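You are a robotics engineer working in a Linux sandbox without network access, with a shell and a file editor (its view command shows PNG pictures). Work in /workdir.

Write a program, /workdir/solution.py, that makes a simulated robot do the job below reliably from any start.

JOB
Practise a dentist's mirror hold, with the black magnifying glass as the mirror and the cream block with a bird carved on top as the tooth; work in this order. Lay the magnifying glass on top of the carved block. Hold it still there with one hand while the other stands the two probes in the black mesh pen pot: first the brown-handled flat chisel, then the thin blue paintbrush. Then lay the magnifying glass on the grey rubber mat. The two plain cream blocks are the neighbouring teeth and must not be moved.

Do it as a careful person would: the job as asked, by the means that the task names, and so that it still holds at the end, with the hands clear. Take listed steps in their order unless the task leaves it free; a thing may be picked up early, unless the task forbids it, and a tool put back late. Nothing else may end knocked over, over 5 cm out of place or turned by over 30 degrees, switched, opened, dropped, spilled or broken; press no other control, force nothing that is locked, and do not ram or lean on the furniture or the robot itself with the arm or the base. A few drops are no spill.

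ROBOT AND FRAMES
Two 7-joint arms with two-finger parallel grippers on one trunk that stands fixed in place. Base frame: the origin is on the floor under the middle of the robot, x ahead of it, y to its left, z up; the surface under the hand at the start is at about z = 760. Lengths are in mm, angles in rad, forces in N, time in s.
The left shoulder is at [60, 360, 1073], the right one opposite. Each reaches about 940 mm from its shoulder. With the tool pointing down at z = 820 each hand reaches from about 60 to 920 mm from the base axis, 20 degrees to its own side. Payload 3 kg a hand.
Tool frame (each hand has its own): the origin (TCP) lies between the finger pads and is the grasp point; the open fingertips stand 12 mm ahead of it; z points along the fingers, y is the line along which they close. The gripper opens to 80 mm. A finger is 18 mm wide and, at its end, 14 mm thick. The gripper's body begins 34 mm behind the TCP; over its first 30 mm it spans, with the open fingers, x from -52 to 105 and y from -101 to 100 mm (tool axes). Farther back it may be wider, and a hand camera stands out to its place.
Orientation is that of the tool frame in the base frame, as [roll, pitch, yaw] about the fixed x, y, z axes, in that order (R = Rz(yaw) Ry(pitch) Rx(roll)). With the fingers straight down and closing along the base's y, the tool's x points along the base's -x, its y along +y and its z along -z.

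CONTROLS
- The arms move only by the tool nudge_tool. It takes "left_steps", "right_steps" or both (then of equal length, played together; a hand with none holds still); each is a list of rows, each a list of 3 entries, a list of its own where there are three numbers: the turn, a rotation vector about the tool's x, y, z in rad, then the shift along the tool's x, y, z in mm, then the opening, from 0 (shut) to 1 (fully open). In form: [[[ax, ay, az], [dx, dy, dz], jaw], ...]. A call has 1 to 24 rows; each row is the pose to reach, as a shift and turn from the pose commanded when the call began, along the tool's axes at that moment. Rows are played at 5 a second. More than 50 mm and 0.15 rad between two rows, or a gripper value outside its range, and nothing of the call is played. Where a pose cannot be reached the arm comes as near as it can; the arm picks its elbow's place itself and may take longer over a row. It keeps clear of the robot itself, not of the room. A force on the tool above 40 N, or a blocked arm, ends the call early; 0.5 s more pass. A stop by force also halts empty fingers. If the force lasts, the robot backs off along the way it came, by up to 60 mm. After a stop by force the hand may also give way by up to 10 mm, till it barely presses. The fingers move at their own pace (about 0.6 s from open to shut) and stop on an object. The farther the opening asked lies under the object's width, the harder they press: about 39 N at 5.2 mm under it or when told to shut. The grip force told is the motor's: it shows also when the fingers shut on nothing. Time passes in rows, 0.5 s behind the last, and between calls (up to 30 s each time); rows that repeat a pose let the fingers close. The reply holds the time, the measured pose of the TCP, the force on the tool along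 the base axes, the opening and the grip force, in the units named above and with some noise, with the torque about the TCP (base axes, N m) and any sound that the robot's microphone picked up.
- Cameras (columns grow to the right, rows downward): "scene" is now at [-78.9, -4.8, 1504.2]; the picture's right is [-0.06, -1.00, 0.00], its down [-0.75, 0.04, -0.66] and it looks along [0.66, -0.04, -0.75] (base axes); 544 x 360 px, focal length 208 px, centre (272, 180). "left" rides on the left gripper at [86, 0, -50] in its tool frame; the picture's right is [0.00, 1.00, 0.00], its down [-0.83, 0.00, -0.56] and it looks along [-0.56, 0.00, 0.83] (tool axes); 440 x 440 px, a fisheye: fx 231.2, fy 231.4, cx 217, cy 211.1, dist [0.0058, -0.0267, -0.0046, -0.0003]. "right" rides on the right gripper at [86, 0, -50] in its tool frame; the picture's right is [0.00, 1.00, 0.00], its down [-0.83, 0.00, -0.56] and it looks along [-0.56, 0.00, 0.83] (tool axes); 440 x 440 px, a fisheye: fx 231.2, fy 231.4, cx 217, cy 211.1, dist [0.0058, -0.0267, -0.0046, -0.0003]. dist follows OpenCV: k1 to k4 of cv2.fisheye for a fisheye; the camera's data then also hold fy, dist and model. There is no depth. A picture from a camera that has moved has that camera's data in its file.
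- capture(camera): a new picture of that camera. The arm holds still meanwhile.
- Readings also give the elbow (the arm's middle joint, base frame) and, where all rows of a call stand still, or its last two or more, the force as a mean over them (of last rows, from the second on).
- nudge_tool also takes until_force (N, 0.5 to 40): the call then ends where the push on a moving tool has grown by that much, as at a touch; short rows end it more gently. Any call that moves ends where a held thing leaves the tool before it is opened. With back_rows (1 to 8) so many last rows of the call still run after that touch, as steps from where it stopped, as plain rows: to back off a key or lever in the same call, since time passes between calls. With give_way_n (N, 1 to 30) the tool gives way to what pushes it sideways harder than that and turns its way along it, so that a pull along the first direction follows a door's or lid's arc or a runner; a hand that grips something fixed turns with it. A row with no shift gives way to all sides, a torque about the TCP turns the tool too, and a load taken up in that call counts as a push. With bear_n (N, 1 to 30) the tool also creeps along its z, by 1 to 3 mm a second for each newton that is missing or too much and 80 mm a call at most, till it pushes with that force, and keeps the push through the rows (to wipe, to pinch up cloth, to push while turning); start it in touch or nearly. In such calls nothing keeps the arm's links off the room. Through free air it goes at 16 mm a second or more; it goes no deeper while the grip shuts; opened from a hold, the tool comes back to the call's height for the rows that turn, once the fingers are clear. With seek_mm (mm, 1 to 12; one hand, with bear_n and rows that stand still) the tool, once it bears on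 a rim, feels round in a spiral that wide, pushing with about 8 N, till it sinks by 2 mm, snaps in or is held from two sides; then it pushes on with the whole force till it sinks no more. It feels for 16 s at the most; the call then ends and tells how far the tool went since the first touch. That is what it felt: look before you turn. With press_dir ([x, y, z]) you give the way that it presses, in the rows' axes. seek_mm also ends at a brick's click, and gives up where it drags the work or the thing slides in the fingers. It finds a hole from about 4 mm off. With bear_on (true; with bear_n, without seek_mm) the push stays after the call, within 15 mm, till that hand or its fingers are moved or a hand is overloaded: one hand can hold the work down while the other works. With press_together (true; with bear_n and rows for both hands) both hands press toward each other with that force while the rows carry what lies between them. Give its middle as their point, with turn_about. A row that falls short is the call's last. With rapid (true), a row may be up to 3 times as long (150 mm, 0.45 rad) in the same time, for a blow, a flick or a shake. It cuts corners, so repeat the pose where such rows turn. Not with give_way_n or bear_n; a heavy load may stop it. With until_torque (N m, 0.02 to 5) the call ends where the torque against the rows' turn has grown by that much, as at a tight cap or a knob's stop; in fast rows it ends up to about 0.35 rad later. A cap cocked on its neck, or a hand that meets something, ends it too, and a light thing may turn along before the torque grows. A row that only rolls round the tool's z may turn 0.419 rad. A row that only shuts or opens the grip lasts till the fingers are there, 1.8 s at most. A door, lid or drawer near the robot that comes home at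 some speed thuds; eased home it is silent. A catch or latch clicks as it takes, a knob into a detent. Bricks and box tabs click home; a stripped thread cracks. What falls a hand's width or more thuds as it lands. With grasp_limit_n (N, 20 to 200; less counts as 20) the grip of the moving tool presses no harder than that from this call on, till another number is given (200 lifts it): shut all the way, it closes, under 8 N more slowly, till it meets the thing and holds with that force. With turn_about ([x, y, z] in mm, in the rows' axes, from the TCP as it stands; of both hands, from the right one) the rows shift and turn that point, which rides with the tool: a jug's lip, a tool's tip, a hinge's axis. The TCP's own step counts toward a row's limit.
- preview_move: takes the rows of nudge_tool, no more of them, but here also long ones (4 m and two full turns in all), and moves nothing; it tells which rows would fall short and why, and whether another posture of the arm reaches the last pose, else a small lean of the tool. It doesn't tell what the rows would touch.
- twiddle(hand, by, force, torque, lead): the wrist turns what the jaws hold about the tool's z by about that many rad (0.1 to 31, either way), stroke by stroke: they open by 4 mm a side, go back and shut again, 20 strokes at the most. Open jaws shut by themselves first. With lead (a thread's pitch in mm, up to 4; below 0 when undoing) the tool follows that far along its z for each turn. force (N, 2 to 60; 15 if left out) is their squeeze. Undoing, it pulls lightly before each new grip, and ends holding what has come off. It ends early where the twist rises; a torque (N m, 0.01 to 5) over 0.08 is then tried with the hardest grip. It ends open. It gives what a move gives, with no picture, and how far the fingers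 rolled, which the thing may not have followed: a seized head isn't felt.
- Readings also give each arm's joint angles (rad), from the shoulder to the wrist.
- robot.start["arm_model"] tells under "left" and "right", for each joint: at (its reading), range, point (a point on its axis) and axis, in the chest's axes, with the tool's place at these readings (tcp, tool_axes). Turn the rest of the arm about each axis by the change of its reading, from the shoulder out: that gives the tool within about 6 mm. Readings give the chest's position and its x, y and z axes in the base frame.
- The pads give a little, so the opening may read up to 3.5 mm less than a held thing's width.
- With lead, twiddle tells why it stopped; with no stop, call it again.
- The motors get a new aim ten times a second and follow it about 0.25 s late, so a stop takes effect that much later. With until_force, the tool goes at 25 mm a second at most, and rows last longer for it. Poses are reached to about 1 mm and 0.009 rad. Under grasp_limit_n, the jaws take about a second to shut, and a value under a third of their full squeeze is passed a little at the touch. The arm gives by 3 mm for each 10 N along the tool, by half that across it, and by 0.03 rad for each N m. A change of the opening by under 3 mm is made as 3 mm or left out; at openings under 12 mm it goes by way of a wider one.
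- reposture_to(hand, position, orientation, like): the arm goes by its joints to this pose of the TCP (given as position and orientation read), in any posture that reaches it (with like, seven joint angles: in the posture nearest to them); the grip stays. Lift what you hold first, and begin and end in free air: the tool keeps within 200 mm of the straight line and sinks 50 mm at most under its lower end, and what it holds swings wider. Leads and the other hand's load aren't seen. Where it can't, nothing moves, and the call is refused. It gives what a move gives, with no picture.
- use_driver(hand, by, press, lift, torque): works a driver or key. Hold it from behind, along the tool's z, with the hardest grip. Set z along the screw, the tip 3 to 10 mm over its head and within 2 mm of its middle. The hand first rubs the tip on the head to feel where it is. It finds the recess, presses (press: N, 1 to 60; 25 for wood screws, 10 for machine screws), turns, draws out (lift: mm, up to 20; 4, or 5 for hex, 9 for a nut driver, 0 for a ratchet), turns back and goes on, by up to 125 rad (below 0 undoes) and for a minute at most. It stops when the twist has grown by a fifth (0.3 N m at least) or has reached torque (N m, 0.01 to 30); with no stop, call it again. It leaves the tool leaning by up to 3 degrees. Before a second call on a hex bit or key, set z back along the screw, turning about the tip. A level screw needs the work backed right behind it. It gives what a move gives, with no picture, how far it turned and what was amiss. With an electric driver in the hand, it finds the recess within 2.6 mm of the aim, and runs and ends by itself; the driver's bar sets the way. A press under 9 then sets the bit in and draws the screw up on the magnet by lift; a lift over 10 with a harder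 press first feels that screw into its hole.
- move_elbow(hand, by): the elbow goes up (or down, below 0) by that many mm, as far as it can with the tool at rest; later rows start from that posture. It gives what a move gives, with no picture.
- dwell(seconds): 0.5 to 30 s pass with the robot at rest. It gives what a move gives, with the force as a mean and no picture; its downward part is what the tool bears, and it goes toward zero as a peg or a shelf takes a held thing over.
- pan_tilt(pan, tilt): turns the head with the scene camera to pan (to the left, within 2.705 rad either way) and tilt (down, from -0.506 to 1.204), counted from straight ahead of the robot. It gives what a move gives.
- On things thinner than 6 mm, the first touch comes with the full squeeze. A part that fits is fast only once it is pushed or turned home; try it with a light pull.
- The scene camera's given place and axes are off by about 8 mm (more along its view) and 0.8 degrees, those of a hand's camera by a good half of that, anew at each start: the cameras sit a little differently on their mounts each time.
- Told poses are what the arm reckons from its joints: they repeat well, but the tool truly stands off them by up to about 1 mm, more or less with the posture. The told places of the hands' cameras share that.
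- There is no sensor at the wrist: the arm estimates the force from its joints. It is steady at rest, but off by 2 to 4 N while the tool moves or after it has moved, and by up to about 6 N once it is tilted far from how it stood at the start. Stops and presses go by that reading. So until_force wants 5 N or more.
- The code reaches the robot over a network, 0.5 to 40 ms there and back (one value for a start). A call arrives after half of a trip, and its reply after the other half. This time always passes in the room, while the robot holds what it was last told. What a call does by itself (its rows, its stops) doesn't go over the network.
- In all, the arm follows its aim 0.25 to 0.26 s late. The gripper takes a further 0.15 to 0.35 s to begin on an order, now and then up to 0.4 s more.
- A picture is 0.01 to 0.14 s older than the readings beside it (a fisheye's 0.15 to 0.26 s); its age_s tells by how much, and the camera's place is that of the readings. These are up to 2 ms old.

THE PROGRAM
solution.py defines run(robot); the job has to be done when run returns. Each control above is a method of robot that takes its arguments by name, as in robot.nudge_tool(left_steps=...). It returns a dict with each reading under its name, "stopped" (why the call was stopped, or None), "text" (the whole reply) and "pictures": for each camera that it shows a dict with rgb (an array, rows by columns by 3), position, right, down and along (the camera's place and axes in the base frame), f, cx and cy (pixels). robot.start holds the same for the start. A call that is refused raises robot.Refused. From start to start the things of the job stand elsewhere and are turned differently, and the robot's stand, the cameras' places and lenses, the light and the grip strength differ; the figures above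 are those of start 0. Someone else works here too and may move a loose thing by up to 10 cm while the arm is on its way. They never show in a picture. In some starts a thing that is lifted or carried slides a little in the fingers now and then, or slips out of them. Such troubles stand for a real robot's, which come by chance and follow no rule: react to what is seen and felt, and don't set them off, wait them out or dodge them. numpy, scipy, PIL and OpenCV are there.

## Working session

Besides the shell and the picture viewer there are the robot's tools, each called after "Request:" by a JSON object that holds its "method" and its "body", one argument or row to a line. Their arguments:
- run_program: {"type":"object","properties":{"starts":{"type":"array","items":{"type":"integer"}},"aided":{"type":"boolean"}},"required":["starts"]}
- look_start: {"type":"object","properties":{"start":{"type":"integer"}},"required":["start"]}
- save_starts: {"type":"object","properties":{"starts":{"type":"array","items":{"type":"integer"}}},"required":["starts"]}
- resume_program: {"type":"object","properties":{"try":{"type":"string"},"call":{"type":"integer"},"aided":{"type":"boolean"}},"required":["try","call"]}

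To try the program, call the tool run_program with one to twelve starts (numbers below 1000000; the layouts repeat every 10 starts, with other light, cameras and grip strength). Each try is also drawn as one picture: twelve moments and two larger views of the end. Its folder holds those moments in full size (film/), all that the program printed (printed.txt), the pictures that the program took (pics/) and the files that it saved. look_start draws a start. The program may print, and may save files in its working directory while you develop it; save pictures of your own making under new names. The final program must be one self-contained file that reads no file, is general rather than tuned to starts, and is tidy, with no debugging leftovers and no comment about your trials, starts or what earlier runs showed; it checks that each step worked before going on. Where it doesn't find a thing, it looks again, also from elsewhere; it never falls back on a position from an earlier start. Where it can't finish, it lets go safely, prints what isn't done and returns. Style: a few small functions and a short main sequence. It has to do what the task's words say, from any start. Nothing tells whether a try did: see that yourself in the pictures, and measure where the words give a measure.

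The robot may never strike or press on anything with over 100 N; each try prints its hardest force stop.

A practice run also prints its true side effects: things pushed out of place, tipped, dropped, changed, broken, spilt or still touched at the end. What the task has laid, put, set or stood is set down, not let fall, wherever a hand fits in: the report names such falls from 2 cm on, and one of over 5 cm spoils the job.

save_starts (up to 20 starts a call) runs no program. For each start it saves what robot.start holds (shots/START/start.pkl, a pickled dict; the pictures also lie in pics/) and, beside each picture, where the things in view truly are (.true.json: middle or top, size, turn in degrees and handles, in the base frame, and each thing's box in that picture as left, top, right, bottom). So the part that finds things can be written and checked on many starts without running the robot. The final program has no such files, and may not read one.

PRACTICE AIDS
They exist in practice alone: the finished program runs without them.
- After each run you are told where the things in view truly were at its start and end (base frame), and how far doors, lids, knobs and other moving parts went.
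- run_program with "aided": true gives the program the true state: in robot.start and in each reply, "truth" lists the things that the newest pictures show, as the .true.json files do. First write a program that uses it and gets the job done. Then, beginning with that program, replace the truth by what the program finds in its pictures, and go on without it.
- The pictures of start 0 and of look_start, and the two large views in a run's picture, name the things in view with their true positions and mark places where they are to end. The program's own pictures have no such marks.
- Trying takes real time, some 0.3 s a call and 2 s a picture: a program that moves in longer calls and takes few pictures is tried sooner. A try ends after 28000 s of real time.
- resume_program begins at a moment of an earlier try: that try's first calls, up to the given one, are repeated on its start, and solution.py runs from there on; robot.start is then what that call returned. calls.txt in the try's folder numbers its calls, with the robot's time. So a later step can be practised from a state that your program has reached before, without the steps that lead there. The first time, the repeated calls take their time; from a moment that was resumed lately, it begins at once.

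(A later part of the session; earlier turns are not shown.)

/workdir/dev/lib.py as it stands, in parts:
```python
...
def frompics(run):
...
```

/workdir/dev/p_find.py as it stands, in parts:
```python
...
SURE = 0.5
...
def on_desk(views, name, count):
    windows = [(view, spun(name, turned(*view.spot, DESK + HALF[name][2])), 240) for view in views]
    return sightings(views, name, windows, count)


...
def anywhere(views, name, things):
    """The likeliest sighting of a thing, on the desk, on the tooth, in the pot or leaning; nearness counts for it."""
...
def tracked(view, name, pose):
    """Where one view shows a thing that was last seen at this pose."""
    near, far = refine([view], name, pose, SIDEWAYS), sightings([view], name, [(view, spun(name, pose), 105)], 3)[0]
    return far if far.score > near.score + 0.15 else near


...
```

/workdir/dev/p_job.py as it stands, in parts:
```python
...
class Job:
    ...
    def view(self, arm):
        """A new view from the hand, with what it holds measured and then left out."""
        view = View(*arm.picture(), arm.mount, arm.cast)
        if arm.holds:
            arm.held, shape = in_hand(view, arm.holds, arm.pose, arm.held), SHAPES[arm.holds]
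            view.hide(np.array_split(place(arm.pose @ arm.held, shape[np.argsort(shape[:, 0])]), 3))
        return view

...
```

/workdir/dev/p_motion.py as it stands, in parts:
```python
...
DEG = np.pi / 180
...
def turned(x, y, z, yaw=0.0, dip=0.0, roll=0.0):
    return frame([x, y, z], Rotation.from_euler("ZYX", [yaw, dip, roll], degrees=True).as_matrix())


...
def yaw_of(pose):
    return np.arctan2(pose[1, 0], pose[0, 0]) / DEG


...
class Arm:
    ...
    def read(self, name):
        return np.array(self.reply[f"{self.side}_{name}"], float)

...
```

Request:
{"method": "run_program", "body": {
  "starts": [110,111,112,113,114,115,116,117,118,119]
}}

```text
start 110: the program ran to its end; ended at 375 s after 310 calls; force stops 0; side effects: none; picture: runs/028_start110/film.png
truly, at the start (base frame, mm): magnifying glass middle [379.0, -279.0, 769.0], turned 96.0 degrees; carved bird block middle [433.0, -74.0, 791.0], turned -70.0 degrees; flat chisel middle [509.0, 71.0, 771.0], turned -25.0 degrees; pen pot middle [419.0, 201.0, 809.0], turned -170.0 degrees; art brush middle [210.0, 317.0, 765.0], turned -97.0 degrees; rubber carving mat middle [530.0, -285.0, 761.0], turned -87.0 degrees; plain basswood block middle [680.0, 50.0, 791.0], turned -90.0 degrees; plain basswood block middle [592.0, -141.0, 791.0], turned -21.0 degrees; pencil middle [736.0, -220.0, 764.0], turned -87.0 degrees; eraser middle [680.0, -330.0, 766.0], turned -70.0 degrees; amplifier power switch middle [629.0, -439.0, 823.0], turned to -22.0 degrees (shut -22.0, open 22.0); pencil middle [765.0, -220.0, 764.0], turned -92.0 degrees; space bar middle [779.0, 262.0, 776.0], slid to -0.0 (shut 0.0, open 3.0); alt key middle [740.0, 322.0, 776.0], slid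 to -0.0 (shut 0.0, open 3.0); function key middle [727.0, 342.0, 776.0], slid to -0.0 (shut 0.0, open 3.0); letter v key middle [783.0, 290.0, 778.0], slid to -0.0 (shut 0.0, open 3.0)
truly, at the end (base frame, mm): magnifying glass middle [524.0, -289.0, 772.0], turned 48.0 degrees; carved bird block middle [433.0, -74.0, 791.0], turned -70.0 degrees; flat chisel middle [415.0, 221.0, 837.0], turned -89.0 degrees; pen pot middle [419.0, 201.0, 809.0], turned -170.0 degrees; art brush middle [419.0, 171.0, 856.0], turned -101.0 degrees; rubber carving mat middle [530.0, -285.0, 761.0], turned -87.0 degrees; plain basswood block middle [680.0, 50.0, 791.0], turned -90.0 degrees; plain basswood block middle [592.0, -141.0, 791.0], turned -21.0 degrees; sanding block middle [515.0, 385.0, 775.0], turned -10.0 degrees; source knob middle [632.0, -489.0, 822.0], turned to 0.0 degrees (shut 0.0, open 70.0); volume knob middle [635.0, -545.0, 822.0], turned to 0.0 degrees (shut 0.0, open 270.0); wide gouge middle [490.0, 555.0, 776.0], turned -88.0 degrees; narrow gouge middle [532.0, 555.0, 776.0], turned -92.0 degrees; amplifier middle [650.0, -500.0, 787.0], turned -90.0 degrees; speaker plug middle [677.0, -552.0, 826.0], turned -90.0 degrees; tool tray middle [535.0, 555.0, 771.0], turned -90.0 degrees
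truly, parts that move: amplifier power switch turns from -22 (shut) to 22 (open) degrees: -22 at the start, -22 to -22 on the way, -22 at the end; space bar slides from 0 (shut) to 3 (open) mm: -0 at the start, -0 to -0 on the way, -0 at the end; alt key slides from 0 (shut) to 3 (open) mm: -0 at the start, -0 to -0 on the way, -0 at the end; function key slides from 0 (shut) to 3 (open) mm: -0 at the start, -0 to -0 on the way, -0 at the end; letter v key slides from 0 (shut) to 3 (open) mm: -0 at the start, -0 to -0 on the way, -0 at the end; source knob turns from 0 (shut) to 70 (open) degrees: 0 at the start, 0 to 0 on the way, 0 at the end; letter b key slides from 0 (shut) to 3 (open) mm: -0 at the start, -0 to -0 on the way, -0 at the end; letter n key slides from 0 (shut) to 3 (open) mm: -0 at the start, -0 to -0 on the way, -0 at the end
The job is done.

start 111: the program ran to its end; ended at 258 s after 201 calls; force stops 0; side effects: none; picture: runs/028_start111/film.png
truly, at the start (base frame, mm): magnifying glass middle [353.0, -448.0, 769.0], turned -32.0 degrees; carved bird block middle [516.0, -146.0, 791.0], turned -6.0 degrees; flat chisel middle [559.0, 71.0, 771.0], turned -25.0 degrees; pen pot middle [393.0, 207.0, 809.0], turned 57.0 degrees; art brush middle [292.0, -51.0, 765.0], turned 60.0 degrees; rubber carving mat middle [565.0, -314.0, 761.0], turned 81.0 degrees; plain basswood block middle [730.0, 50.0, 791.0], turned -90.0 degrees; plain basswood block middle [698.0, -139.0, 791.0], turned -16.0 degrees; source knob middle [682.0, -489.0, 822.0], turned to 0.0 degrees (shut 0.0, open 70.0); volume knob middle [685.0, -545.0, 822.0], turned to 0.0 degrees (shut 0.0, open 270.0); eraser middle [730.0, -330.0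, 766.0], turned -70.0 degrees; amplifier middle [700.0, -500.0, 787.0], turned -90.0 degrees
truly, at the end (base frame, mm): magnifying glass middle [558.0, -319.0, 772.0], turned 35.0 degrees; carved bird block middle [516.0, -146.0, 791.0], turned -6.0 degrees; flat chisel middle [385.0, 205.0, 829.0], turned -48.0 degrees; pen pot middle [393.0, 208.0, 809.0], turned 57.0 degrees; art brush middle [398.0, 177.0, 859.0], turned -103.0 degrees; rubber carving mat middle [565.0, -314.0, 761.0], turned 81.0 degrees; plain basswood block middle [730.0, 50.0, 791.0], turned -90.0 degrees; plain basswood block middle [698.0, -139.0, 791.0], turned -16.0 degrees; sanding block middle [565.0, 385.0, 775.0], turned -10.0 degrees; source knob middle [682.0, -489.0, 822.0], turned to 0.0 degrees (shut 0.0, open 70.0); wide gouge middle [540.0, 555.0, 776.0], turned -88.0 degrees; narrow gouge middle [582.0, 555.0, 776.0], turned -92.0 degrees; volume knob middle [685.0, -545.0, 822.0], turned to 0.0 degrees (shut 0.0, open 270.0); tool tray middle [585.0, 555.0, 771.0], turned -90.0 degrees; amplifier middle [700.0, -500.0, 787.0], turned -90.0 degrees; eraser middle [730.0, -330.0, 766.0], turned -70.0 degrees
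truly, parts that move: source knob turns from 0 (shut) to 70 (open) degrees: 0 at the start, 0 to 0 on the way, 0 at the end; volume knob turns from 0 (shut) to 270 (open) degrees: 0 at the start, 0 to 0 on the way, 0 at the end; space bar slides from 0 (shut) to 3 (open) mm: -0 at the start, -0 to -0 on the way, -0 at the end; alt key slides from 0 (shut) to 3 (open) mm: -0 at the start, -0 to -0 on the way, -0 at the end; function key slides from 0 (shut) to 3 (open) mm: -0 at the start, -0 to -0 on the way, -0 at the end; letter c key slides from 0 (shut) to 3 (open) mm: -0 at the start, -0 to -0 on the way, -0 at the end; letter v key slides from 0 (shut) to 3 (open) mm: -0 at the start, -0 to -0 on the way, -0 at the end; control key slides from 0 (shut) to 3 (open) mm: -0 at the start, -0 to -0 on the way, -0 at the end
The job is done.

start 112: the program ran to its end; ended at 281 s after 206 calls; force stops 0; side effects: none; picture: runs/028_start112/film.png
truly, at the start (base frame, mm): magnifying glass middle [324.0, -206.0, 769.0], turned 103.0 degrees; carved bird block middle [568.0, -98.0, 791.0], turned 87.0 degrees; flat chisel middle [609.0, 121.0, 771.0], turned -25.0 degrees; pen pot middle [321.0, 378.0, 809.0], turned -92.0 degrees; art brush middle [449.0, 8.0, 765.0], turned 108.0 degrees; rubber carving mat middle [538.0, -284.0, 761.0], turned -82.0 degrees; plain basswood block middle [780.0, 100.0, 791.0], turned -90.0 degrees; plain basswood block middle [696.0, -92.0, 791.0], turned 23.0 degrees; amplifier power switch middle [729.0, -389.0, 823.0], turned to -22.0 degrees (shut -22.0, open 22.0); sanding block middle [615.0, 435.0, 775.0], turned -10.0 degrees; source knob middle [732.0, -439.0, 822.0], turned to 0.0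 degrees (shut 0.0, open 70.0); eraser middle [780.0, -280.0, 766.0], turned -70.0 degrees; pencil middle [836.0, -171.0, 764.0], turned -87.0 degrees; volume knob middle [735.0, -495.0, 822.0], turned to 0.0 degrees (shut 0.0, open 270.0); amplifier middle [750.0, -450.0, 787.0], turned -90.0 degrees; control key middle [815.0, 412.0, 776.0], slid to -0.0 (shut 0.0, open 3.0)
truly, at the end (base frame, mm): magnifying glass middle [530.0, -282.0, 772.0], turned -36.0 degrees; carved bird block middle [568.0, -98.0, 791.0], turned 87.0 degrees; flat chisel middle [325.0, 375.0, 827.0], turned 141.0 degrees; pen pot middle [321.0, 378.0, 809.0], turned -93.0 degrees; art brush middle [291.0, 390.0, 861.0], turned -173.0 degrees; rubber carving mat middle [538.0, -284.0, 761.0], turned -82.0 degrees; plain basswood block middle [780.0, 100.0, 791.0], turned -90.0 degrees; plain basswood block middle [696.0, -92.0, 791.0], turned 23.0 degrees; sanding block middle [615.0, 435.0, 775.0], turned -10.0 degrees; source knob middle [732.0, -439.0, 822.0], turned to 0.0 degrees (shut 0.0, open 70.0); volume knob middle [735.0, -495.0, 822.0], turned to 0.0 degrees (shut 0.0, open 270.0); wide gouge middle [590.0, 605.0, 776.0], turned -88.0 degrees; amplifier middle [750.0, -450.0, 787.0], turned -90.0 degrees; narrow gouge middle [632.0, 605.0, 776.0], turned -92.0 degrees; speaker plug middle [777.0, -503.0, 826.0], turned -90.0 degrees; tool tray middle [635.0, 605.0, 771.0], turned -90.0 degrees
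truly, parts that move: amplifier power switch turns from -22 (shut) to 22 (open) degrees: -22 at the start, -22 to -22 on the way, -22 at the end; source knob turns from 0 (shut) to 70 (open) degrees: 0 at the start, 0 to 0 on the way, 0 at the end; volume knob turns from 0 (shut) to 270 (open) degrees: 0 at the start, 0 to 0 on the way, 0 at the end; control key slides from 0 (shut) to 3 (open) mm: -0 at the start, -0 to -0 on the way, -0 at the end; space bar slides from 0 (shut) to 3 (open) mm: -0 at the start, -0 to -0 on the way, -0 at the end; alt key slides from 0 (shut) to 3 (open) mm: -0 at the start, -0 to -0 on the way, -0 at the end; function key slides from 0 (shut) to 3 (open) mm: -0 at the start, -0 to -0 on the way, -0 at the end; alt graph key slides from 0 (shut) to 3 (open) mm: -0 at the start, -0 to -0 on the way, -0 at the end
The job is done.

start 113: the program ran to its end; ended at 265 s after 202 calls; force stops 0; side effects: none; picture: runs/028_start113/film.png
truly, at the start (base frame, mm): magnifying glass middle [364.0, -72.0, 769.0], turned -22.0 degrees; carved bird block middle [570.0, -87.0, 791.0], turned -179.0 degrees; flat chisel middle [609.0, 21.0, 771.0], turned -25.0 degrees; pen pot middle [441.0, 298.0, 809.0], turned 25.0 degrees; art brush middle [391.0, 100.0, 765.0], turned -31.0 degrees; rubber carving mat middle [630.0, -335.0, 761.0], turned -87.0 degrees; plain basswood block middle [694.0, 155.0, 791.0], turned 1.0 degrees; plain basswood block middle [740.0, -202.0, 791.0], turned 175.0 degrees; sanding block middle [615.0, 335.0, 775.0], turned -10.0 degrees; amplifier power switch middle [729.0, -489.0, 823.0], turned to -22.0 degrees (shut -22.0, open 22.0); source knob middle [732.0, -539.0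, 822.0], turned to 0.0 degrees (shut 0.0, open 70.0); eraser middle [780.0, -380.0, 766.0], turned -70.0 degrees; pencil middle [836.0, -270.0, 764.0], turned -87.0 degrees; control key middle [815.0, 312.0, 776.0], slid to -0.0 (shut 0.0, open 3.0); function key middle [827.0, 292.0, 776.0], slid to -0.0 (shut 0.0, open 3.0); volume knob middle [735.0, -595.0, 822.0], turned to 0.0 degrees (shut 0.0, open 270.0)
truly, at the end (base frame, mm): magnifying glass middle [624.0, -341.0, 772.0], turned 49.0 degrees; carved bird block middle [570.0, -87.0, 791.0], turned -179.0 degrees; flat chisel middle [458.0, 295.0, 835.0], turned 169.0 degrees; pen pot middle [441.0, 298.0, 809.0], turned 25.0 degrees; art brush middle [434.0, 270.0, 857.0], turned -99.0 degrees; rubber carving mat middle [630.0, -335.0, 761.0], turned -87.0 degrees; plain basswood block middle [694.0, 155.0, 791.0], turned 1.0 degrees; plain basswood block middle [740.0, -202.0, 791.0], turned 175.0 degrees; sanding block middle [615.0, 335.0, 775.0], turned -10.0 degrees; wide gouge middle [590.0, 505.0, 776.0], turned -88.0 degrees; narrow gouge middle [632.0, 505.0, 776.0], turned -92.0 degrees; tool tray middle [635.0, 505.0, 771.0], turned -90.0 degrees; source knob middle [732.0, -539.0, 822.0], turned to 0.0 degrees (shut 0.0, open 70.0); volume knob middle [735.0, -595.0, 822.0], turned to 0.0 degrees (shut 0.0, open 270.0)
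truly, parts that move: amplifier power switch turns from -22 (shut) to 22 (open) degrees: -22 at the start, -22 to -22 on the way, -22 at the end; source knob turns from 0 (shut) to 70 (open) degrees: 0 at the start, 0 to 0 on the way, 0 at the end; control key slides from 0 (shut) to 3 (open) mm: -0 at the start, -0 to -0 on the way, -0 at the end; function key slides from 0 (shut) to 3 (open) mm: -0 at the start, -0 to -0 on the way, -0 at the end; volume knob turns from 0 (shut) to 270 (open) degrees: 0 at the start, 0 to 0 on the way, 0 at the end; alt key slides from 0 (shut) to 3 (open) mm: -0 at the start, -0 to -0 on the way, -0 at the end; shift key slides from 0 (shut) to 3 (open) mm: -0 at the start, -0 to -0 on the way, -0 at the end; letter z key slides from 0 (shut) to 3 (open) mm: -0 at the start, -0 to -0 on the way, -0 at the end
The job is done.

start 114: the program ran to its end; ended at 290 s after 223 calls; force stops 0; side effects: none; picture: runs/028_start114/film.png
truly, at the start (base frame, mm): magnifying glass middle [420.0, -435.0, 769.0], turned 112.0 degrees; carved bird block middle [570.0, -79.0, 791.0], turned -112.0 degrees; flat chisel middle [609.0, 71.0, 771.0], turned -25.0 degrees; pen pot middle [333.0, 322.0, 809.0], turned 128.0 degrees; art brush middle [465.0, 34.0, 765.0], turned -79.0 degrees; rubber carving mat middle [617.0, -302.0, 761.0], turned 103.0 degrees; plain basswood block middle [644.0, 204.0, 791.0], turned 135.0 degrees; plain basswood block middle [745.0, -141.0, 791.0], turned -102.0 degrees; amplifier power switch middle [729.0, -439.0, 823.0], turned to -22.0 degrees (shut -22.0, open 22.0); source knob middle [732.0, -489.0, 822.0], turned to 0.0 degrees (shut 0.0, open 70.0); sanding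 block middle [615.0, 385.0, 775.0], turned -10.0 degrees; space bar middle [879.0, 262.0, 776.0], slid to -0.0 (shut 0.0, open 3.0)
truly, at the end (base frame, mm): magnifying glass middle [610.0, -298.0, 772.0], turned -34.0 degrees; carved bird block middle [570.0, -79.0, 791.0], turned -112.0 degrees; flat chisel middle [317.0, 333.0, 837.0], turned -35.0 degrees; pen pot middle [332.0, 322.0, 809.0], turned 128.0 degrees; art brush middle [302.0, 317.0, 857.0], turned 173.0 degrees; rubber carving mat middle [617.0, -302.0, 761.0], turned 103.0 degrees; plain basswood block middle [644.0, 204.0, 791.0], turned 135.0 degrees; plain basswood block middle [745.0, -141.0, 791.0], turned -102.0 degrees; sanding block middle [615.0, 385.0, 775.0], turned -10.0 degrees; wide gouge middle [590.0, 555.0, 776.0], turned -88.0 degrees; source knob middle [732.0, -489.0, 822.0], turned to 0.0 degrees (shut 0.0, open 70.0); narrow gouge middle [632.0, 555.0, 776.0], turned -92.0 degrees; tool tray middle [635.0, 555.0, 771.0], turned -90.0 degrees; volume knob middle [735.0, -545.0, 822.0], turned to 0.0 degrees (shut 0.0, open 270.0); amplifier middle [750.0, -500.0, 787.0], turned -90.0 degrees; speaker plug middle [777.0, -552.0, 826.0], turned -90.0 degrees
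truly, parts that move: amplifier power switch turns from -22 (shut) to 22 (open) degrees: -22 at the start, -22 to -22 on the way, -22 at the end; source knob turns from 0 (shut) to 70 (open) degrees: 0 at the start, 0 to 0 on the way, 0 at the end; space bar slides from 0 (shut) to 3 (open) mm: -0 at the start, -0 to -0 on the way, -0 at the end; alt key slides from 0 (shut) to 3 (open) mm: -0 at the start, -0 to -0 on the way, -0 at the end; function key slides from 0 (shut) to 3 (open) mm: -0 at the start, -0 to -0 on the way, -0 at the end; control key slides from 0 (shut) to 3 (open) mm: -0 at the start, -0 to -0 on the way, -0 at the end; letter x key slides from 0 (shut) to 3 (open) mm: -0 at the start, -0 to -0 on the way, -0 at the end; letter z key slides from 0 (shut) to 3 (open) mm: -0 at the start, -0 to -0 on the way, -0 at the end
The job is done.

start 115: the program ran to its end; ended at 296 s after 219 calls; force stops 0; side effects: none; picture: runs/028_start115/film.png
truly, at the start (base frame, mm): magnifying glass middle [427.0, -354.0, 769.0], turned -117.0 degrees; carved bird block middle [531.0, -91.0, 791.0], turned -103.0 degrees; flat chisel middle [609.0, 71.0, 771.0], turned -25.0 degrees; pen pot middle [428.0, 444.0, 809.0], turned -79.0 degrees; art brush middle [374.0, 70.0, 765.0], turned 79.0 degrees; rubber carving mat middle [630.0, -285.0, 761.0], turned -87.0 degrees; plain basswood block middle [683.0, 190.0, 791.0], turned -47.0 degrees; plain basswood block middle [730.0, -125.0, 791.0], turned -172.0 degrees; sanding block middle [615.0, 385.0, 775.0], turned -10.0 degrees; amplifier power switch middle [729.0, -439.0, 823.0], turned to -22.0 degrees (shut -22.0, open 22.0)
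truly, at the end (base frame, mm): magnifying glass middle [625.0, -278.0, 772.0], turned -40.0 degrees; carved bird block middle [531.0, -91.0, 791.0], turned -103.0 degrees; flat chisel middle [432.0, 439.0, 827.0], turned 171.0 degrees; pen pot middle [428.0, 444.0, 809.0], turned -79.0 degrees; art brush middle [398.0, 450.0, 859.0], turned -170.0 degrees; rubber carving mat middle [630.0, -285.0, 761.0], turned -87.0 degrees; plain basswood block middle [683.0, 190.0, 791.0], turned -47.0 degrees; plain basswood block middle [730.0, -125.0, 791.0], turned -172.0 degrees; sanding block middle [615.0, 385.0, 775.0], turned -10.0 degrees; wide gouge middle [590.0, 555.0, 776.0], turned -88.0 degrees; source knob middle [732.0, -489.0, 822.0], turned to 0.0 degrees (shut 0.0, open 70.0); narrow gouge middle [632.0, 555.0, 776.0], turned -92.0 degrees; tool tray middle [635.0, 555.0, 771.0], turned -90.0 degrees; volume knob middle [735.0, -545.0, 822.0], turned to 0.0 degrees (shut 0.0, open 270.0); amplifier middle [750.0, -500.0, 787.0], turned -90.0 degrees; speaker plug middle [777.0, -552.0, 826.0], turned -90.0 degrees
truly, parts that move: amplifier power switch turns from -22 (shut) to 22 (open) degrees: -22 at the start, -22 to -22 on the way, -22 at the end; alt key slides from 0 (shut) to 3 (open) mm: -0 at the start, -0 to -0 on the way, -0 at the end; function key slides from 0 (shut) to 3 (open) mm: -0 at the start, -0 to -0 on the way, -0 at the end; control key slides from 0 (shut) to 3 (open) mm: -0 at the start, -0 to -0 on the way, -0 at the end; space bar slides from 0 (shut) to 3 (open) mm: -0 at the start, -0 to -0 on the way, -0 at the end; letter x key slides from 0 (shut) to 3 (open) mm: -0 at the start, -0 to -0 on the way, -0 at the end; letter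 z key slides from 0 (shut) to 3 (open) mm: -0 at the start, -0 to -0 on the way, -0 at the end; letter c key slides from 0 (shut) to 3 (open) mm: -0 at the start, -0 to -0 on the way, -0 at the end
The job is done.

start 116: the program ran to its end; ended at 245 s after 189 calls; force stops 1, the hardest at 54 N; side effects: none; picture: runs/028_start116/film.png
truly, at the start (base frame, mm): magnifying glass middle [274.0, -140.0, 769.0], turned 123.0 degrees; carved bird block middle [465.0, -59.0, 791.0], turned -145.0 degrees; flat chisel middle [509.0, 71.0, 771.0], turned -25.0 degrees; pen pot middle [359.0, 316.0, 809.0], turned 73.0 degrees; art brush middle [362.0, 131.0, 765.0], turned -80.0 degrees; rubber carving mat middle [530.0, -285.0, 761.0], turned -87.0 degrees; plain basswood block middle [680.0, 50.0, 791.0], turned -90.0 degrees; plain basswood block middle [639.0, -133.0, 791.0], turned 49.0 degrees; alt key middle [740.0, 322.0, 776.0], slid to -0.0 (shut 0.0, open 3.0); function key middle [727.0, 342.0, 776.0], slid to -0.0 (shut 0.0, open 3.0); space bar middle [779.0, 262.0, 776.0], slid to -0.0 (shut 0.0, open 3.0); letter x key middle [763.0, 322.0, 778.0], slid to -0.0 (shut 0.0, open 3.0); letter c key middle [773.0, 306.0, 778.0], slid to -0.0 (shut 0.0, open 3.0); control key middle [715.0, 362.0, 776.0], slid to -0.0 (shut 0.0, open 3.0); letter z key middle [752.0, 338.0, 778.0], slid to -0.0 (shut 0.0, open 3.0); letter v key middle [783.0, 290.0, 778.0], slid to -0.0 (shut 0.0, open 3.0)
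truly, at the end (base frame, mm): magnifying glass middle [468.0, -87.0, 829.0], turned 92.0 degrees; carved bird block middle [465.0, -59.0, 791.0], turned -145.0 degrees; flat chisel middle [374.0, 254.0, 771.0], turned 12.0 degrees; pen pot middle [359.0, 320.0, 809.0], turned 69.0 degrees; art brush middle [348.0, 119.0, 763.0], turned -86.0 degrees; rubber carving mat middle [530.0, -285.0, 761.0], turned -87.0 degrees; plain basswood block middle [680.0, 50.0, 791.0], turned -90.0 degrees; plain basswood block middle [639.0, -133.0, 791.0], turned 49.0 degrees; sanding block middle [515.0, 385.0, 775.0], turned -10.0 degrees; source knob middle [632.0, -489.0, 822.0], turned to 0.0 degrees (shut 0.0, open 70.0); volume knob middle [635.0, -545.0, 822.0], turned to 0.0 degrees (shut 0.0, open 270.0); wide gouge middle [490.0, 555.0, 776.0], turned -88.0 degrees; narrow gouge middle [532.0, 555.0, 776.0], turned -92.0 degrees; amplifier middle [650.0, -500.0, 787.0], turned -90.0 degrees; speaker plug middle [677.0, -552.0, 826.0], turned -90.0 degrees; tool tray middle [535.0, 555.0, 771.0], turned -90.0 degrees
truly, parts that move: alt key slides from 0 (shut) to 3 (open) mm: -0 at the start, -0 to -0 on the way, -0 at the end; function key slides from 0 (shut) to 3 (open) mm: -0 at the start, -0 to -0 on the way, -0 at the end; space bar slides from 0 (shut) to 3 (open) mm: -0 at the start, -0 to -0 on the way, -0 at the end; letter x key slides from 0 (shut) to 3 (open) mm: -0 at the start, -0 to -0 on the way, -0 at the end; letter c key slides from 0 (shut) to 3 (open) mm: -0 at the start, -0 to -0 on the way, -0 at the end; control key slides from 0 (shut) to 3 (open) mm: -0 at the start, -0 to -0 on the way, -0 at the end; letter z key slides from 0 (shut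) to 3 (open) mm: -0 at the start, -0 to -0 on the way, -0 at the end; letter v key slides from 0 (shut) to 3 (open) mm: -0 at the start, -0 to -0 on the way, -0 at the end
Stopped, as the left hand finds no clear pose within its reach. Not done: stand the chisel in the pot; stand the paintbrush in the pot; lay the magnifying glass on the mat

start 117: the program ran to its end; ended at 262 s after 201 calls; force stops 0; side effects: none; picture: runs/028_start117/film.png
truly, at the start (base frame, mm): magnifying glass middle [350.0, -445.0, 769.0], turned -72.0 degrees; carved bird block middle [526.0, -181.0, 791.0], turned -171.0 degrees; flat chisel middle [559.0, 71.0, 771.0], turned -25.0 degrees; pen pot middle [411.0, 263.0, 809.0], turned 100.0 degrees; art brush middle [383.0, 23.0, 765.0], turned -53.0 degrees; rubber carving mat middle [585.0, -321.0, 761.0], turned -178.0 degrees; plain basswood block middle [730.0, 50.0, 791.0], turned -90.0 degrees; plain basswood block middle [693.0, -122.0, 791.0], turned 112.0 degrees; amplifier power switch middle [679.0, -439.0, 823.0], turned to -22.0 degrees (shut -22.0, open 22.0); source knob middle [682.0, -489.0, 822.0], turned to 0.0 degrees (shut 0.0, open 70.0); volume knob middle [685.0, -545.0, 822.0], turned to 0.0 degrees (shut 0.0, open 270.0); amplifier middle [700.0, -500.0, 787.0], turned -90.0 degrees; speaker plug middle [727.0, -552.0, 826.0], turned -90.0 degrees; eraser middle [730.0, -330.0, 766.0], turned -70.0 degrees; space bar middle [829.0, 262.0, 776.0], slid to -0.0 (shut 0.0, open 3.0); alt key middle [790.0, 322.0, 776.0], slid to -0.0 (shut 0.0, open 3.0)
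truly, at the end (base frame, mm): magnifying glass middle [579.0, -328.0, 772.0], turned 49.0 degrees; carved bird block middle [526.0, -181.0, 791.0], turned -171.0 degrees; flat chisel middle [392.0, 270.0, 837.0], turned -18.0 degrees; pen pot middle [411.0, 263.0, 809.0], turned 100.0 degrees; art brush middle [385.0, 250.0, 857.0], turned -160.0 degrees; rubber carving mat middle [585.0, -321.0, 761.0], turned -178.0 degrees; plain basswood block middle [730.0, 50.0, 791.0], turned -90.0 degrees; plain basswood block middle [693.0, -122.0, 791.0], turned 112.0 degrees; sanding block middle [565.0, 385.0, 775.0], turned -10.0 degrees; source knob middle [682.0, -489.0, 822.0], turned to 0.0 degrees (shut 0.0, open 70.0); wide gouge middle [540.0, 555.0, 776.0], turned -88.0 degrees; narrow gouge middle [582.0, 555.0, 776.0], turned -92.0 degrees; volume knob middle [685.0, -545.0, 822.0], turned to 0.0 degrees (shut 0.0, open 270.0); tool tray middle [585.0, 555.0, 771.0], turned -90.0 degrees; amplifier middle [700.0, -500.0, 787.0], turned -90.0 degrees; eraser middle [730.0, -330.0, 766.0], turned -70.0 degrees
truly, parts that move: amplifier power switch turns from -22 (shut) to 22 (open) degrees: -22 at the start, -22 to -22 on the way, -22 at the end; source knob turns from 0 (shut) to 70 (open) degrees: 0 at the start, 0 to 0 on the way, 0 at the end; volume knob turns from 0 (shut) to 270 (open) degrees: 0 at the start, 0 to 0 on the way, 0 at the end; space bar slides from 0 (shut) to 3 (open) mm: -0 at the start, -0 to -0 on the way, -0 at the end; alt key slides from 0 (shut) to 3 (open) mm: -0 at the start, -0 to -0 on the way, -0 at the end; function key slides from 0 (shut) to 3 (open) mm: -0 at the start, -0 to -0 on the way, -0 at the end; letter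 c key slides from 0 (shut) to 3 (open) mm: -0 at the start, -0 to -0 on the way, -0 at the end; letter v key slides from 0 (shut) to 3 (open) mm: -0 at the start, -0 to -0 on the way, -0 at the end
The job is done.

start 118: the program ran to its end; ended at 300 s after 227 calls; force stops 0; side effects: none; picture: runs/028_start118/film.png
truly, at the start (base frame, mm): magnifying glass middle [378.0, -320.0, 769.0], turned -16.0 degrees; carved bird block middle [641.0, -78.0, 791.0], turned -173.0 degrees; flat chisel middle [609.0, 121.0, 771.0], turned -25.0 degrees; pen pot middle [414.0, 483.0, 809.0], turned -172.0 degrees; art brush middle [323.0, 183.0, 765.0], turned 106.0 degrees; rubber carving mat middle [623.0, -277.0, 761.0], turned -90.0 degrees; plain basswood block middle [780.0, 100.0, 791.0], turned -90.0 degrees; plain basswood block middle [761.0, -111.0, 791.0], turned 85.0 degrees; eraser middle [780.0, -280.0, 766.0], turned -70.0 degrees; source knob middle [732.0, -439.0, 822.0], turned to 0.0 degrees (shut 0.0, open 70.0); pencil middle [836.0, -170.0, 764.0], turned -87.0 degrees; pencil middle [865.0, -170.0, 764.0], turned -92.0 degrees; amplifier middle [750.0, -450.0, 787.0], turned -90.0 degrees
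truly, at the end (base frame, mm): magnifying glass middle [617.0, -272.0, 772.0], turned -45.0 degrees; carved bird block middle [641.0, -78.0, 791.0], turned -173.0 degrees; flat chisel middle [410.0, 481.0, 828.0], turned 1.0 degrees; pen pot middle [414.0, 483.0, 809.0], turned -172.0 degrees; art brush middle [446.0, 479.0, 861.0], turned -38.0 degrees; rubber carving mat middle [623.0, -277.0, 761.0], turned -90.0 degrees; plain basswood block middle [780.0, 100.0, 791.0], turned -90.0 degrees; plain basswood block middle [761.0, -111.0, 791.0], turned 85.0 degrees; sanding block middle [615.0, 435.0, 775.0], turned -10.0 degrees; source knob middle [732.0, -439.0, 822.0], turned to 0.0 degrees (shut 0.0, open 70.0); volume knob middle [735.0, -495.0, 822.0], turned to 0.0 degrees (shut 0.0, open 270.0); wide gouge middle [590.0, 605.0, 776.0], turned -88.0 degrees; amplifier middle [750.0, -450.0, 787.0], turned -90.0 degrees; narrow gouge middle [632.0, 605.0, 776.0], turned -92.0 degrees; speaker plug middle [777.0, -502.0, 826.0], turned -90.0 degrees; tool tray middle [635.0, 605.0, 771.0], turned -90.0 degrees
truly, parts that move: source knob turns from 0 (shut) to 70 (open) degrees: 0 at the start, 0 to 0 on the way, 0 at the end; space bar slides from 0 (shut) to 3 (open) mm: -0 at the start, -0 to -0 on the way, -0 at the end; alt key slides from 0 (shut) to 3 (open) mm: -0 at the start, -0 to -0 on the way, -0 at the end; function key slides from 0 (shut) to 3 (open) mm: -0 at the start, -0 to -0 on the way, -0 at the end; alt graph key slides from 0 (shut) to 3 (open) mm: -0 at the start, -0 to -0 on the way, -0 at the end; letter v key slides from 0 (shut) to 3 (open) mm: -0 at the start, -0 to -0 on the way, -0 at the end; control key slides from 0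 (shut) to 3 (open) mm: -0 at the start, -0 to -0 on the way, -0 at the end; letter b key slides from 0 (shut) to 3 (open) mm: -0 at the start, -0 to -0 on the way, -0 at the end
The job is done.

start 119: the program ran to its end; ended at 262 s after 208 calls; force stops 0; side effects: none; picture: runs/028_start119/film.png
truly, at the start (base frame, mm): magnifying glass middle [359.0, -150.0, 769.0], turned 154.0 degrees; carved bird block middle [586.0, -150.0, 791.0], turned 165.0 degrees; flat chisel middle [559.0, 71.0, 771.0], turned -25.0 degrees; pen pot middle [329.0, 439.0, 809.0], turned 158.0 degrees; art brush middle [363.0, 56.0, 765.0], turned -117.0 degrees; rubber carving mat middle [554.0, -300.0, 761.0], turned 80.0 degrees; plain basswood block middle [730.0, 50.0, 791.0], turned -90.0 degrees; plain basswood block middle [710.0, -100.0, 791.0], turned -90.0 degrees; amplifier power switch middle [679.0, -439.0, 823.0], turned to -22.0 degrees (shut -22.0, open 22.0); eraser middle [730.0, -330.0, 766.0], turned -70.0 degrees; source knob middle [682.0, -489.0, 822.0], turned to 0.0 degrees (shut 0.0, open 70.0); sanding block middle [565.0, 385.0, 775.0], turned -10.0 degrees; pencil middle [786.0, -221.0, 764.0], turned -87.0 degrees; volume knob middle [685.0, -545.0, 822.0], turned to 0.0 degrees (shut 0.0, open 270.0); amplifier middle [700.0, -500.0, 787.0], turned -90.0 degrees; pencil middle [815.0, -220.0, 764.0], turned -92.0 degrees
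truly, at the end (base frame, mm): magnifying glass middle [547.0, -306.0, 772.0], turned 34.0 degrees; carved bird block middle [586.0, -150.0, 791.0], turned 165.0 degrees; flat chisel middle [314.0, 436.0, 834.0], turned 10.0 degrees; pen pot middle [327.0, 439.0, 809.0], turned 160.0 degrees; art brush middle [297.0, 448.0, 860.0], turned -172.0 degrees; rubber carving mat middle [554.0, -300.0, 761.0], turned 80.0 degrees; plain basswood block middle [730.0, 50.0, 791.0], turned -90.0 degrees; plain basswood block middle [710.0, -100.0, 791.0], turned -90.0 degrees; sanding block middle [565.0, 385.0, 775.0], turned -10.0 degrees; source knob middle [682.0, -489.0, 822.0], turned to 0.0 degrees (shut 0.0, open 70.0); wide gouge middle [540.0, 555.0, 776.0], turned -88.0 degrees; narrow gouge middle [582.0, 555.0, 776.0], turned -92.0 degrees; volume knob middle [685.0, -545.0, 822.0], turned to 0.0 degrees (shut 0.0, open 270.0); tool tray middle [585.0, 555.0, 771.0], turned -90.0 degrees; amplifier middle [700.0, -500.0, 787.0], turned -90.0 degrees; speaker plug middle [727.0, -553.0, 826.0], turned -90.0 degrees
truly, parts that move: amplifier power switch turns from -22 (shut) to 22 (open) degrees: -22 at the start, -22 to -22 on the way, -22 at the end; source knob turns from 0 (shut) to 70 (open) degrees: 0 at the start, 0 to 0 on the way, 0 at the end; volume knob turns from 0 (shut) to 270 (open) degrees: 0 at the start, 0 to 0 on the way, 0 at the end; space bar slides from 0 (shut) to 3 (open) mm: -0 at the start, -0 to -0 on the way, -0 at the end; alt key slides from 0 (shut) to 3 (open) mm: -0 at the start, -0 to -0 on the way, -0 at the end; function key slides from 0 (shut) to 3 (open) mm: -0 at the start, -0 to -0 on the way, -0 at the end; letter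 c key slides from 0 (shut) to 3 (open) mm: -0 at the start, -0 to -0 on the way, -0 at the end; letter v key slides from 0 (shut) to 3 (open) mm: -0 at the start, -0 to -0 on the way, -0 at the end
The job is done.
```

```bash
cd /workdir && cp solution.py dev/final_028.py && sed -n '100,190p' runs/028_start116/calls.txt | cut -c1-150; ls runs/028_start116/pics/*.png | wc -l; cat dev/pics.py
```

```text
100 135.4 s nudge_tool
101 137.7 s nudge_tool
102 139.2 s nudge_tool
103 140.6 s nudge_tool
104 141.9 s nudge_tool
105 142.4 s preview_move
106 144.9 s nudge_tool
107 145.9 s dwell
108 145.9 s capture
109 146.5 s preview_move
110 148.1 s nudge_tool
111 149.1 s dwell
112 149.1 s capture
113 150.8 s preview_move
114 152.5 s nudge_tool
115 153.5 s dwell
116 153.5 s capture
117 154.4 s nudge_tool
118 155.4 s dwell
119 155.4 s capture
120 157.8 s nudge_tool
121 158.8 s dwell
122 158.8 s capture
123 160.2 s nudge_tool
124 161.4 s nudge_tool
125 162.0 s preview_move
126 167.3 s nudge_tool
127 169.5 s nudge_tool
128 170.5 s dwell
129 170.5 s capture
130 171.6 s nudge_tool
131 172.6 s dwell
132 172.6 s capture
133 174.7 s nudge_tool
134 175.7 s dwell
135 175.8 s capture
136 177.3 s nudge_tool
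137 178.6 s nudge_tool
138 179.9 s nudge_tool
139 180.9 s dwell
140 180.9 s capture
141 181.2 s preview_move
142 183.6 s nudge_tool
143 185.1 s nudge_tool
144 185.5 s preview_move
145 190.6 s nudge_tool
146 191.7 s dwell
147 191.7 s capture
148 192.1 s preview_move
149 193.2 s nudge_tool
150 194.2 s dwell
151 194.2 s capture
152 196.9 s preview_move
153 198.0 s nudge_tool
154 199.0 s dwell
155 199.0 s capture
156 199.4 s preview_move
157 201.7 s nudge_tool
158 202.7 s dwell
159 202.7 s capture
160 205.4 s preview_move
161 210.9 s nudge_tool
162 215.0 s nudge_tool
163 216.0 s dwell
164 216.0 s capture
165 217.3 s nudge_tool
166 218.2 s nudge_tool
167 219.1 s nudge_tool
168 219.5 s preview_move
169 224.8 s nudge_tool
170 225.5 s nudge_tool
171 226.5 s dwell
172 226.5 s capture
173 227.0 s preview_move
174 228.7 s nudge_tool
175 229.7 s dwell
176 229.7 s capture
177 232.0 s preview_move
178 232.0 s preview_move
179 232.3 s preview_move
180 233.2 s nudge_tool
181 234.6 s nudge_tool
182 235.4 s nudge_tool
183 235.5 s preview_move
184 237.2 s nudge_tool
185 238.5 s nudge_tool
186 239.8 s nudge_tool
187 241.2 s nudge_tool
188 241.2 s preview_move
189 244.6 s nudge_tool
45
import sys,glob,json,cv2,numpy as np
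run,a,b=sys.argv[1],int(sys.argv[2]),int(sys.argv[3]); step=int(sys.argv[4]) if len(sys.argv)>4 else 1; size=int(sys.argv[5]) if len(sys.argv)>5 else 260
F=[f for f in sorted(glob.glob(f'/workdir/runs/{run}/pics/*.png')) if '/000_' not in f]; ims=[]
T=[l.split()[1] for l in open(f'/workdir/runs/{run}/calls.txt') if 'capture' in l]
for k in list(range(len(F)))[a:b:step]:
    im=cv2.imread(F[k]); j=json.load(open(F[k][:-4]+'.json')); im=(255*(im/255.)**.7).astype('uint8')
    im=np.ascontiguousarray(cv2.resize(im[::-1,::-1],(size,size),interpolation=cv2.INTER_AREA))
    cv2.putText(im,'%d %s t%s %s'%(k,F[k].split('_')[-1][0],T[k][:-2],' '.join('%.0f'%x for x in j['position'])),(2,12),0,.42,(0,255,255),1); ims.append(im)
n=1300//size
while len(ims)%n: ims.append(ims[0]*0)
cv2.imwrite('/tmp/m.png',np.vstack([np.hstack(ims[i:i+n]) for i in range(0,len(ims),n)]))
```

```bash
cd /workdir && python dev/pics.py 028_start116 21 45 1 216; ls runs/028_start116/pics/*.png | sed -n '24,27p'
```

```text
runs/028_start116/pics/096_right.png
runs/028_start116/pics/100_right.png
runs/028_start116/pics/103_right.png
runs/028_start116/pics/109_right.png
```

View /tmp/m.png

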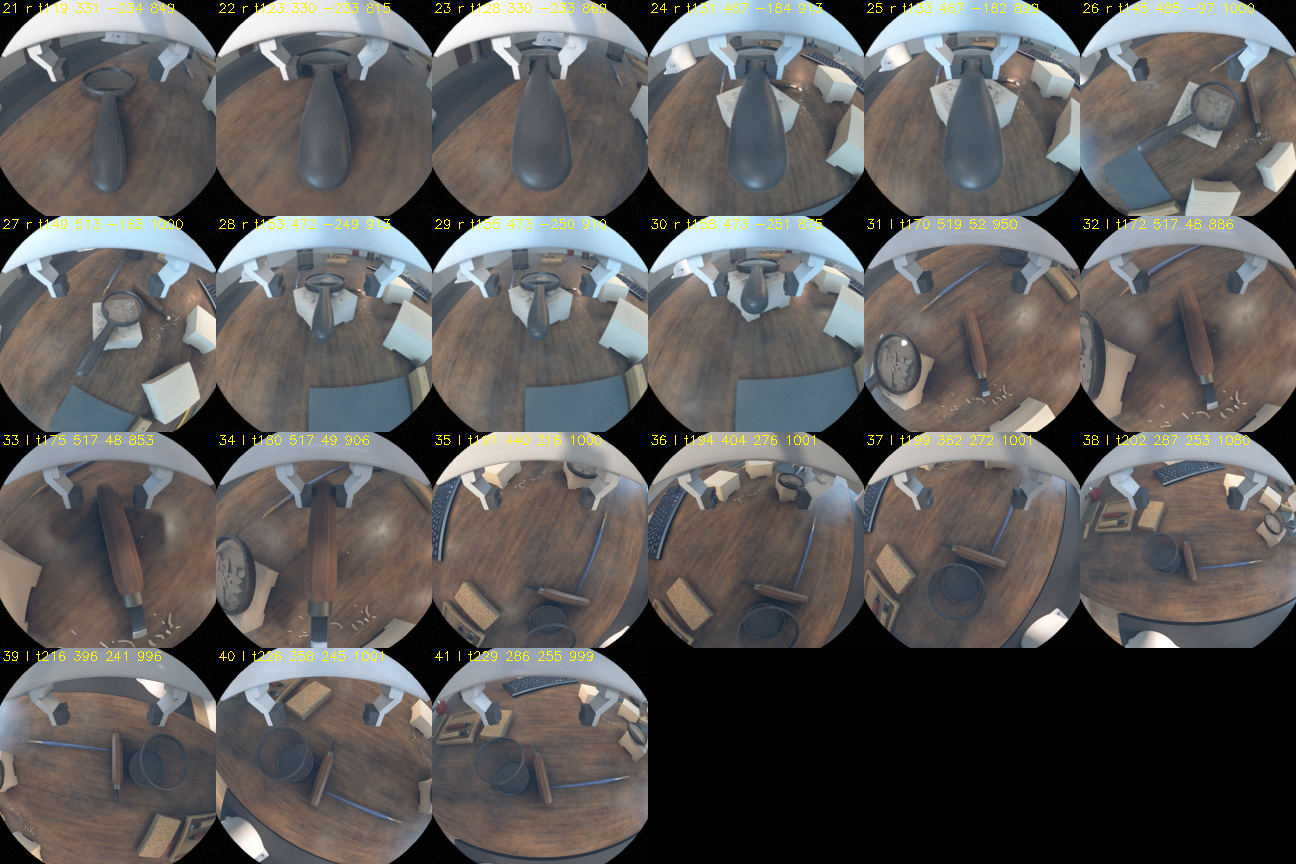

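```bash
cd /workdir && ls dev/*.py | tr '\n' ' '; echo; cat dev/rp4.py | head -50; cat runs/028_start116/printed.txt
```

```text
dev/base0.py dev/cam.py dev/ev1.py dev/ev2.py dev/ev3.py dev/fake.py dev/final_028.py dev/hb.py dev/hb2.py dev/hb3.py dev/hb4.py dev/hb5.py dev/lib.py dev/marg.py dev/mont.py dev/old_find.py dev/old_job.py dev/old_motion.py dev/old_view.py dev/p_aided.py dev/p_exp.py dev/p_find.py dev/p_force.py dev/p_job.py dev/p_motion.py dev/p_oracle.py dev/p_tmp.py dev/p_truth.py dev/p_view.py dev/pics.py dev/pr.py dev/pr2.py dev/rp.py dev/rp2.py dev/rp3.py dev/rp4.py dev/rp5.py dev/showlog.py dev/sl.py dev/sub.py dev/tune.py 
exec(open('/workdir/dev/fake.py').read())
hand=np.vstack([PALM,*fingers(40)]); rng=np.random.default_rng(1); T0=time.time()
for r in ['011_start10','011_start11']+[f'012_start{i}' for i in range(12,20)]:
    j=make(r); P=j.things['pot']; j.things['glass']=turned(*j.things['tooth'][:3,3]+[0,0,38.5],90)@turned(-27,0,0)
    o,_=j.plan(j.right,grasps(j.things['glass'],'glass',GRASPS['hold']),'glass',onto='tooth',opening=54); setarm(j.right,o[1]); out=[]
    for n in('chisel','brush'):
        o,_=j.plan(j.left,grasps(j.things[n],n,GRASPS[n]),n,onto='mat',opening=GRASPS[n].opening); held=np.linalg.inv(o[1])@j.things[n]@o[2]
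        out.append('%s c%.1f lean %.0f side %d at %.0f'%(n[0],o[0],np.arcsin(held[2,0])/DEG,np.sign(held[0,0]),-held[:3,3]@held[:3,0]))
    setarm(j.left,raised(o[1],60)); j.left.holds,j.left.held='brush',held; out.append('|')
    for k in range(6):
        yaw=rng.uniform(0,360); f,d=((-30,57),(-3,69))[k%2]; x,y,z=place(turned(*P[:3,3],yaw),[-f,0,0]); j.things['chisel']=C=standing('chisel',x,y,z,yaw,d)
        try:
            o,_=j.plan(j.left,[(c,p@np.linalg.inv(held),p) for c,p in berths('brush','pot',j.things)],'brush',opening=40)
            ft=place(np.linalg.inv(turned(*P[:3,3],yaw_of(o[2]))),place(o[2],[-112,0,0])); ch=cKDTree(place(C,SHAPES['chisel']))
            out.append('(%.0f,%.0f b%.0f h%.0f)'%(*ft[:2],*(min(ch.query(place(raised(o[1],h),b))[0].min() for h in(0,40,80)) for b in(place(held,SHAPES['brush']),hand))))
        except Unreachable: out.append('NONE')
    print(r[-2:],*out)
print(time.time()-T0)
Stopped, as the left hand finds no clear pose within its reach. Not done: stand the chisel in the pot; stand the paintbrush in the pot; lay the magnifying glass on the mat
```

```bash
cd /workdir && cat dev/fake.py; cat > dev/rp6.py <<'E'
exec(open('/workdir/dev/fake.py').read())
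run='028_start116'; L=frompics(run); V=[view(run,e) for e in L]
T={n:on_desk(V[:10],n,20)[0].pose for n in ('pot','mat','chisel','brush')}
T['tooth']=turned(465,-59,791,-145); T['glass']=turned(468,-87,829,92)
f=lambda P:'%s yaw %.0f dip %.0f'%(P[:3,3].round(),yaw_of(P),-np.arcsin(P[2,0])/DEG)
print({n:f(p) for n,p in T.items()})
T['chisel']=turned(440,230,770)
for a,b in((35,36),(37,38),(40,41)):
    for k in(a,b):
        s=tracked(V[k],'pot',T['pot']); print(k,'pot %.2f'%s.score,f(s.pose))
        if s.score>SURE: T['pot']=s.pose
    s=anywhere([V[a],V[b]],'chisel',T); print(a,b,'%.2f'%s.score,f(s.pose))
    if a>35: T['chisel']=s.pose
    if a==37: s=tracked(V[39],'chisel',T['chisel']); print(39,'%.2f'%s.score,f(s.pose),'tool',L[39]['pose'].round(2))
E
python dev/rp6.py
```

```text
exec(open('/workdir/dev/ev2.py').read().split("if __name__")[0])
import warnings; warnings.simplefilter('ignore')
class Fake:
    def __init__(s,start): s.start=start
    def preview_move(s,**k): return dict(text='ok')
def setarm(arm,pose):
    seeds=np.array([[-arm.sign*np.arctan2(*(pose[:2,3]-arm.points[0,:2])[::-1]),.3,0,2.5,0,.9,r] for r in(-2.8,-.8,1.2)])
    j,c=arm.solve(np.repeat(pose[None],3,0),seeds); arm.reply.update({arm.side+'_position':pose[:3,3],arm.side+'_orientation':Rotation.from_matrix(pose[:3,:3]).as_euler('xyz'),arm.side+'_joint angles':j[c.argmin()]})
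def make(r):
    k=int(r.split('start')[1])%10; j=Job(Fake(pickle.load(open(f'/workdir/shots/{k}/start.pkl','rb')))); L=log(r); E=[e for e in L if e['tag'].startswith('survey')]
    j.things={n:alltruth(E,n)[0] for n in SHAPES}
    for n in('pot','tooth','mat'): j.things[n]=turned(*j.things[n][:3,3],yaw_of(j.things[n]))
    j.neighbours=[turned(*T[:3,3],yaw_of(T)) for T in alltruth(E,'block')]; j.bystanders=bystanders([view(r,e) for e in E])
    for a in(j.left,j.right): setarm(a,lookout(a,-1))
    return j
def free(j,n,P,gap):
    O=j.obstacles(n,'mat'); O=O[O[:,2]<790]; S=place(P,SHAPES[n])
    inside=any((np.abs(place(np.linalg.inv(B),S)[:,:2]).max(1)<45).any() for B in j.neighbours+[j.things['tooth']])
    return not inside and cKDTree(O).query(S)[0].min()>gap
{'pot': '[360. 316. 809.] yaw 3 dip -0', 'mat': '[ 530. -286.  762.] yaw 4 dip -0', 'chisel': '[510.  72. 770.] yaw -25 dip -0', 'brush': '[363. 134. 764.] yaw -80 dip -0', 'tooth': '[465. -59. 791.] yaw -145 dip 0', 'glass': '[468. -87. 829.] yaw 92 dip -0'}
35 pot 0.59 [360. 320. 809.] yaw 1 dip -0
36 pot 0.57 [361. 319. 809.] yaw -1 dip -0
35 36 0.51 [374. 254. 770.] yaw 13 dip -0
37 pot 0.64 [362. 319. 809.] yaw -4 dip -0
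38 pot 0.58 [361. 319. 809.] yaw -1 dip -0
37 38 0.57 [377. 254. 770.] yaw 11 dip -0
39 0.39 [376. 255. 770.] yaw 11 dip -0 tool [[ 8.9000e-01  2.0000e-01  4.1000e-01  3.3961e+02]
 [ 1.8000e-01 -9.8000e-01  8.0000e-02  2.3061e+02]
 [ 4.2000e-01 -0.0000e+00 -9.1000e-01  9.1361e+02]
 [ 0.0000e+00  0.0000e+00  0.0000e+00  1.0000e+00]]
40 pot 0.63 [359. 322. 809.] yaw -2 dip -0
41 pot 0.60 [360. 323. 809.] yaw -5 dip -0
40 41 0.62 [377. 255. 770.] yaw 11 dip -0
```

```bash
cd /workdir && cat > solution.py <<'E'
def run(robot):
    print(robot.start["stopped"]); print(robot.start["text"][:1500])
E
```

```text
(no output)
```

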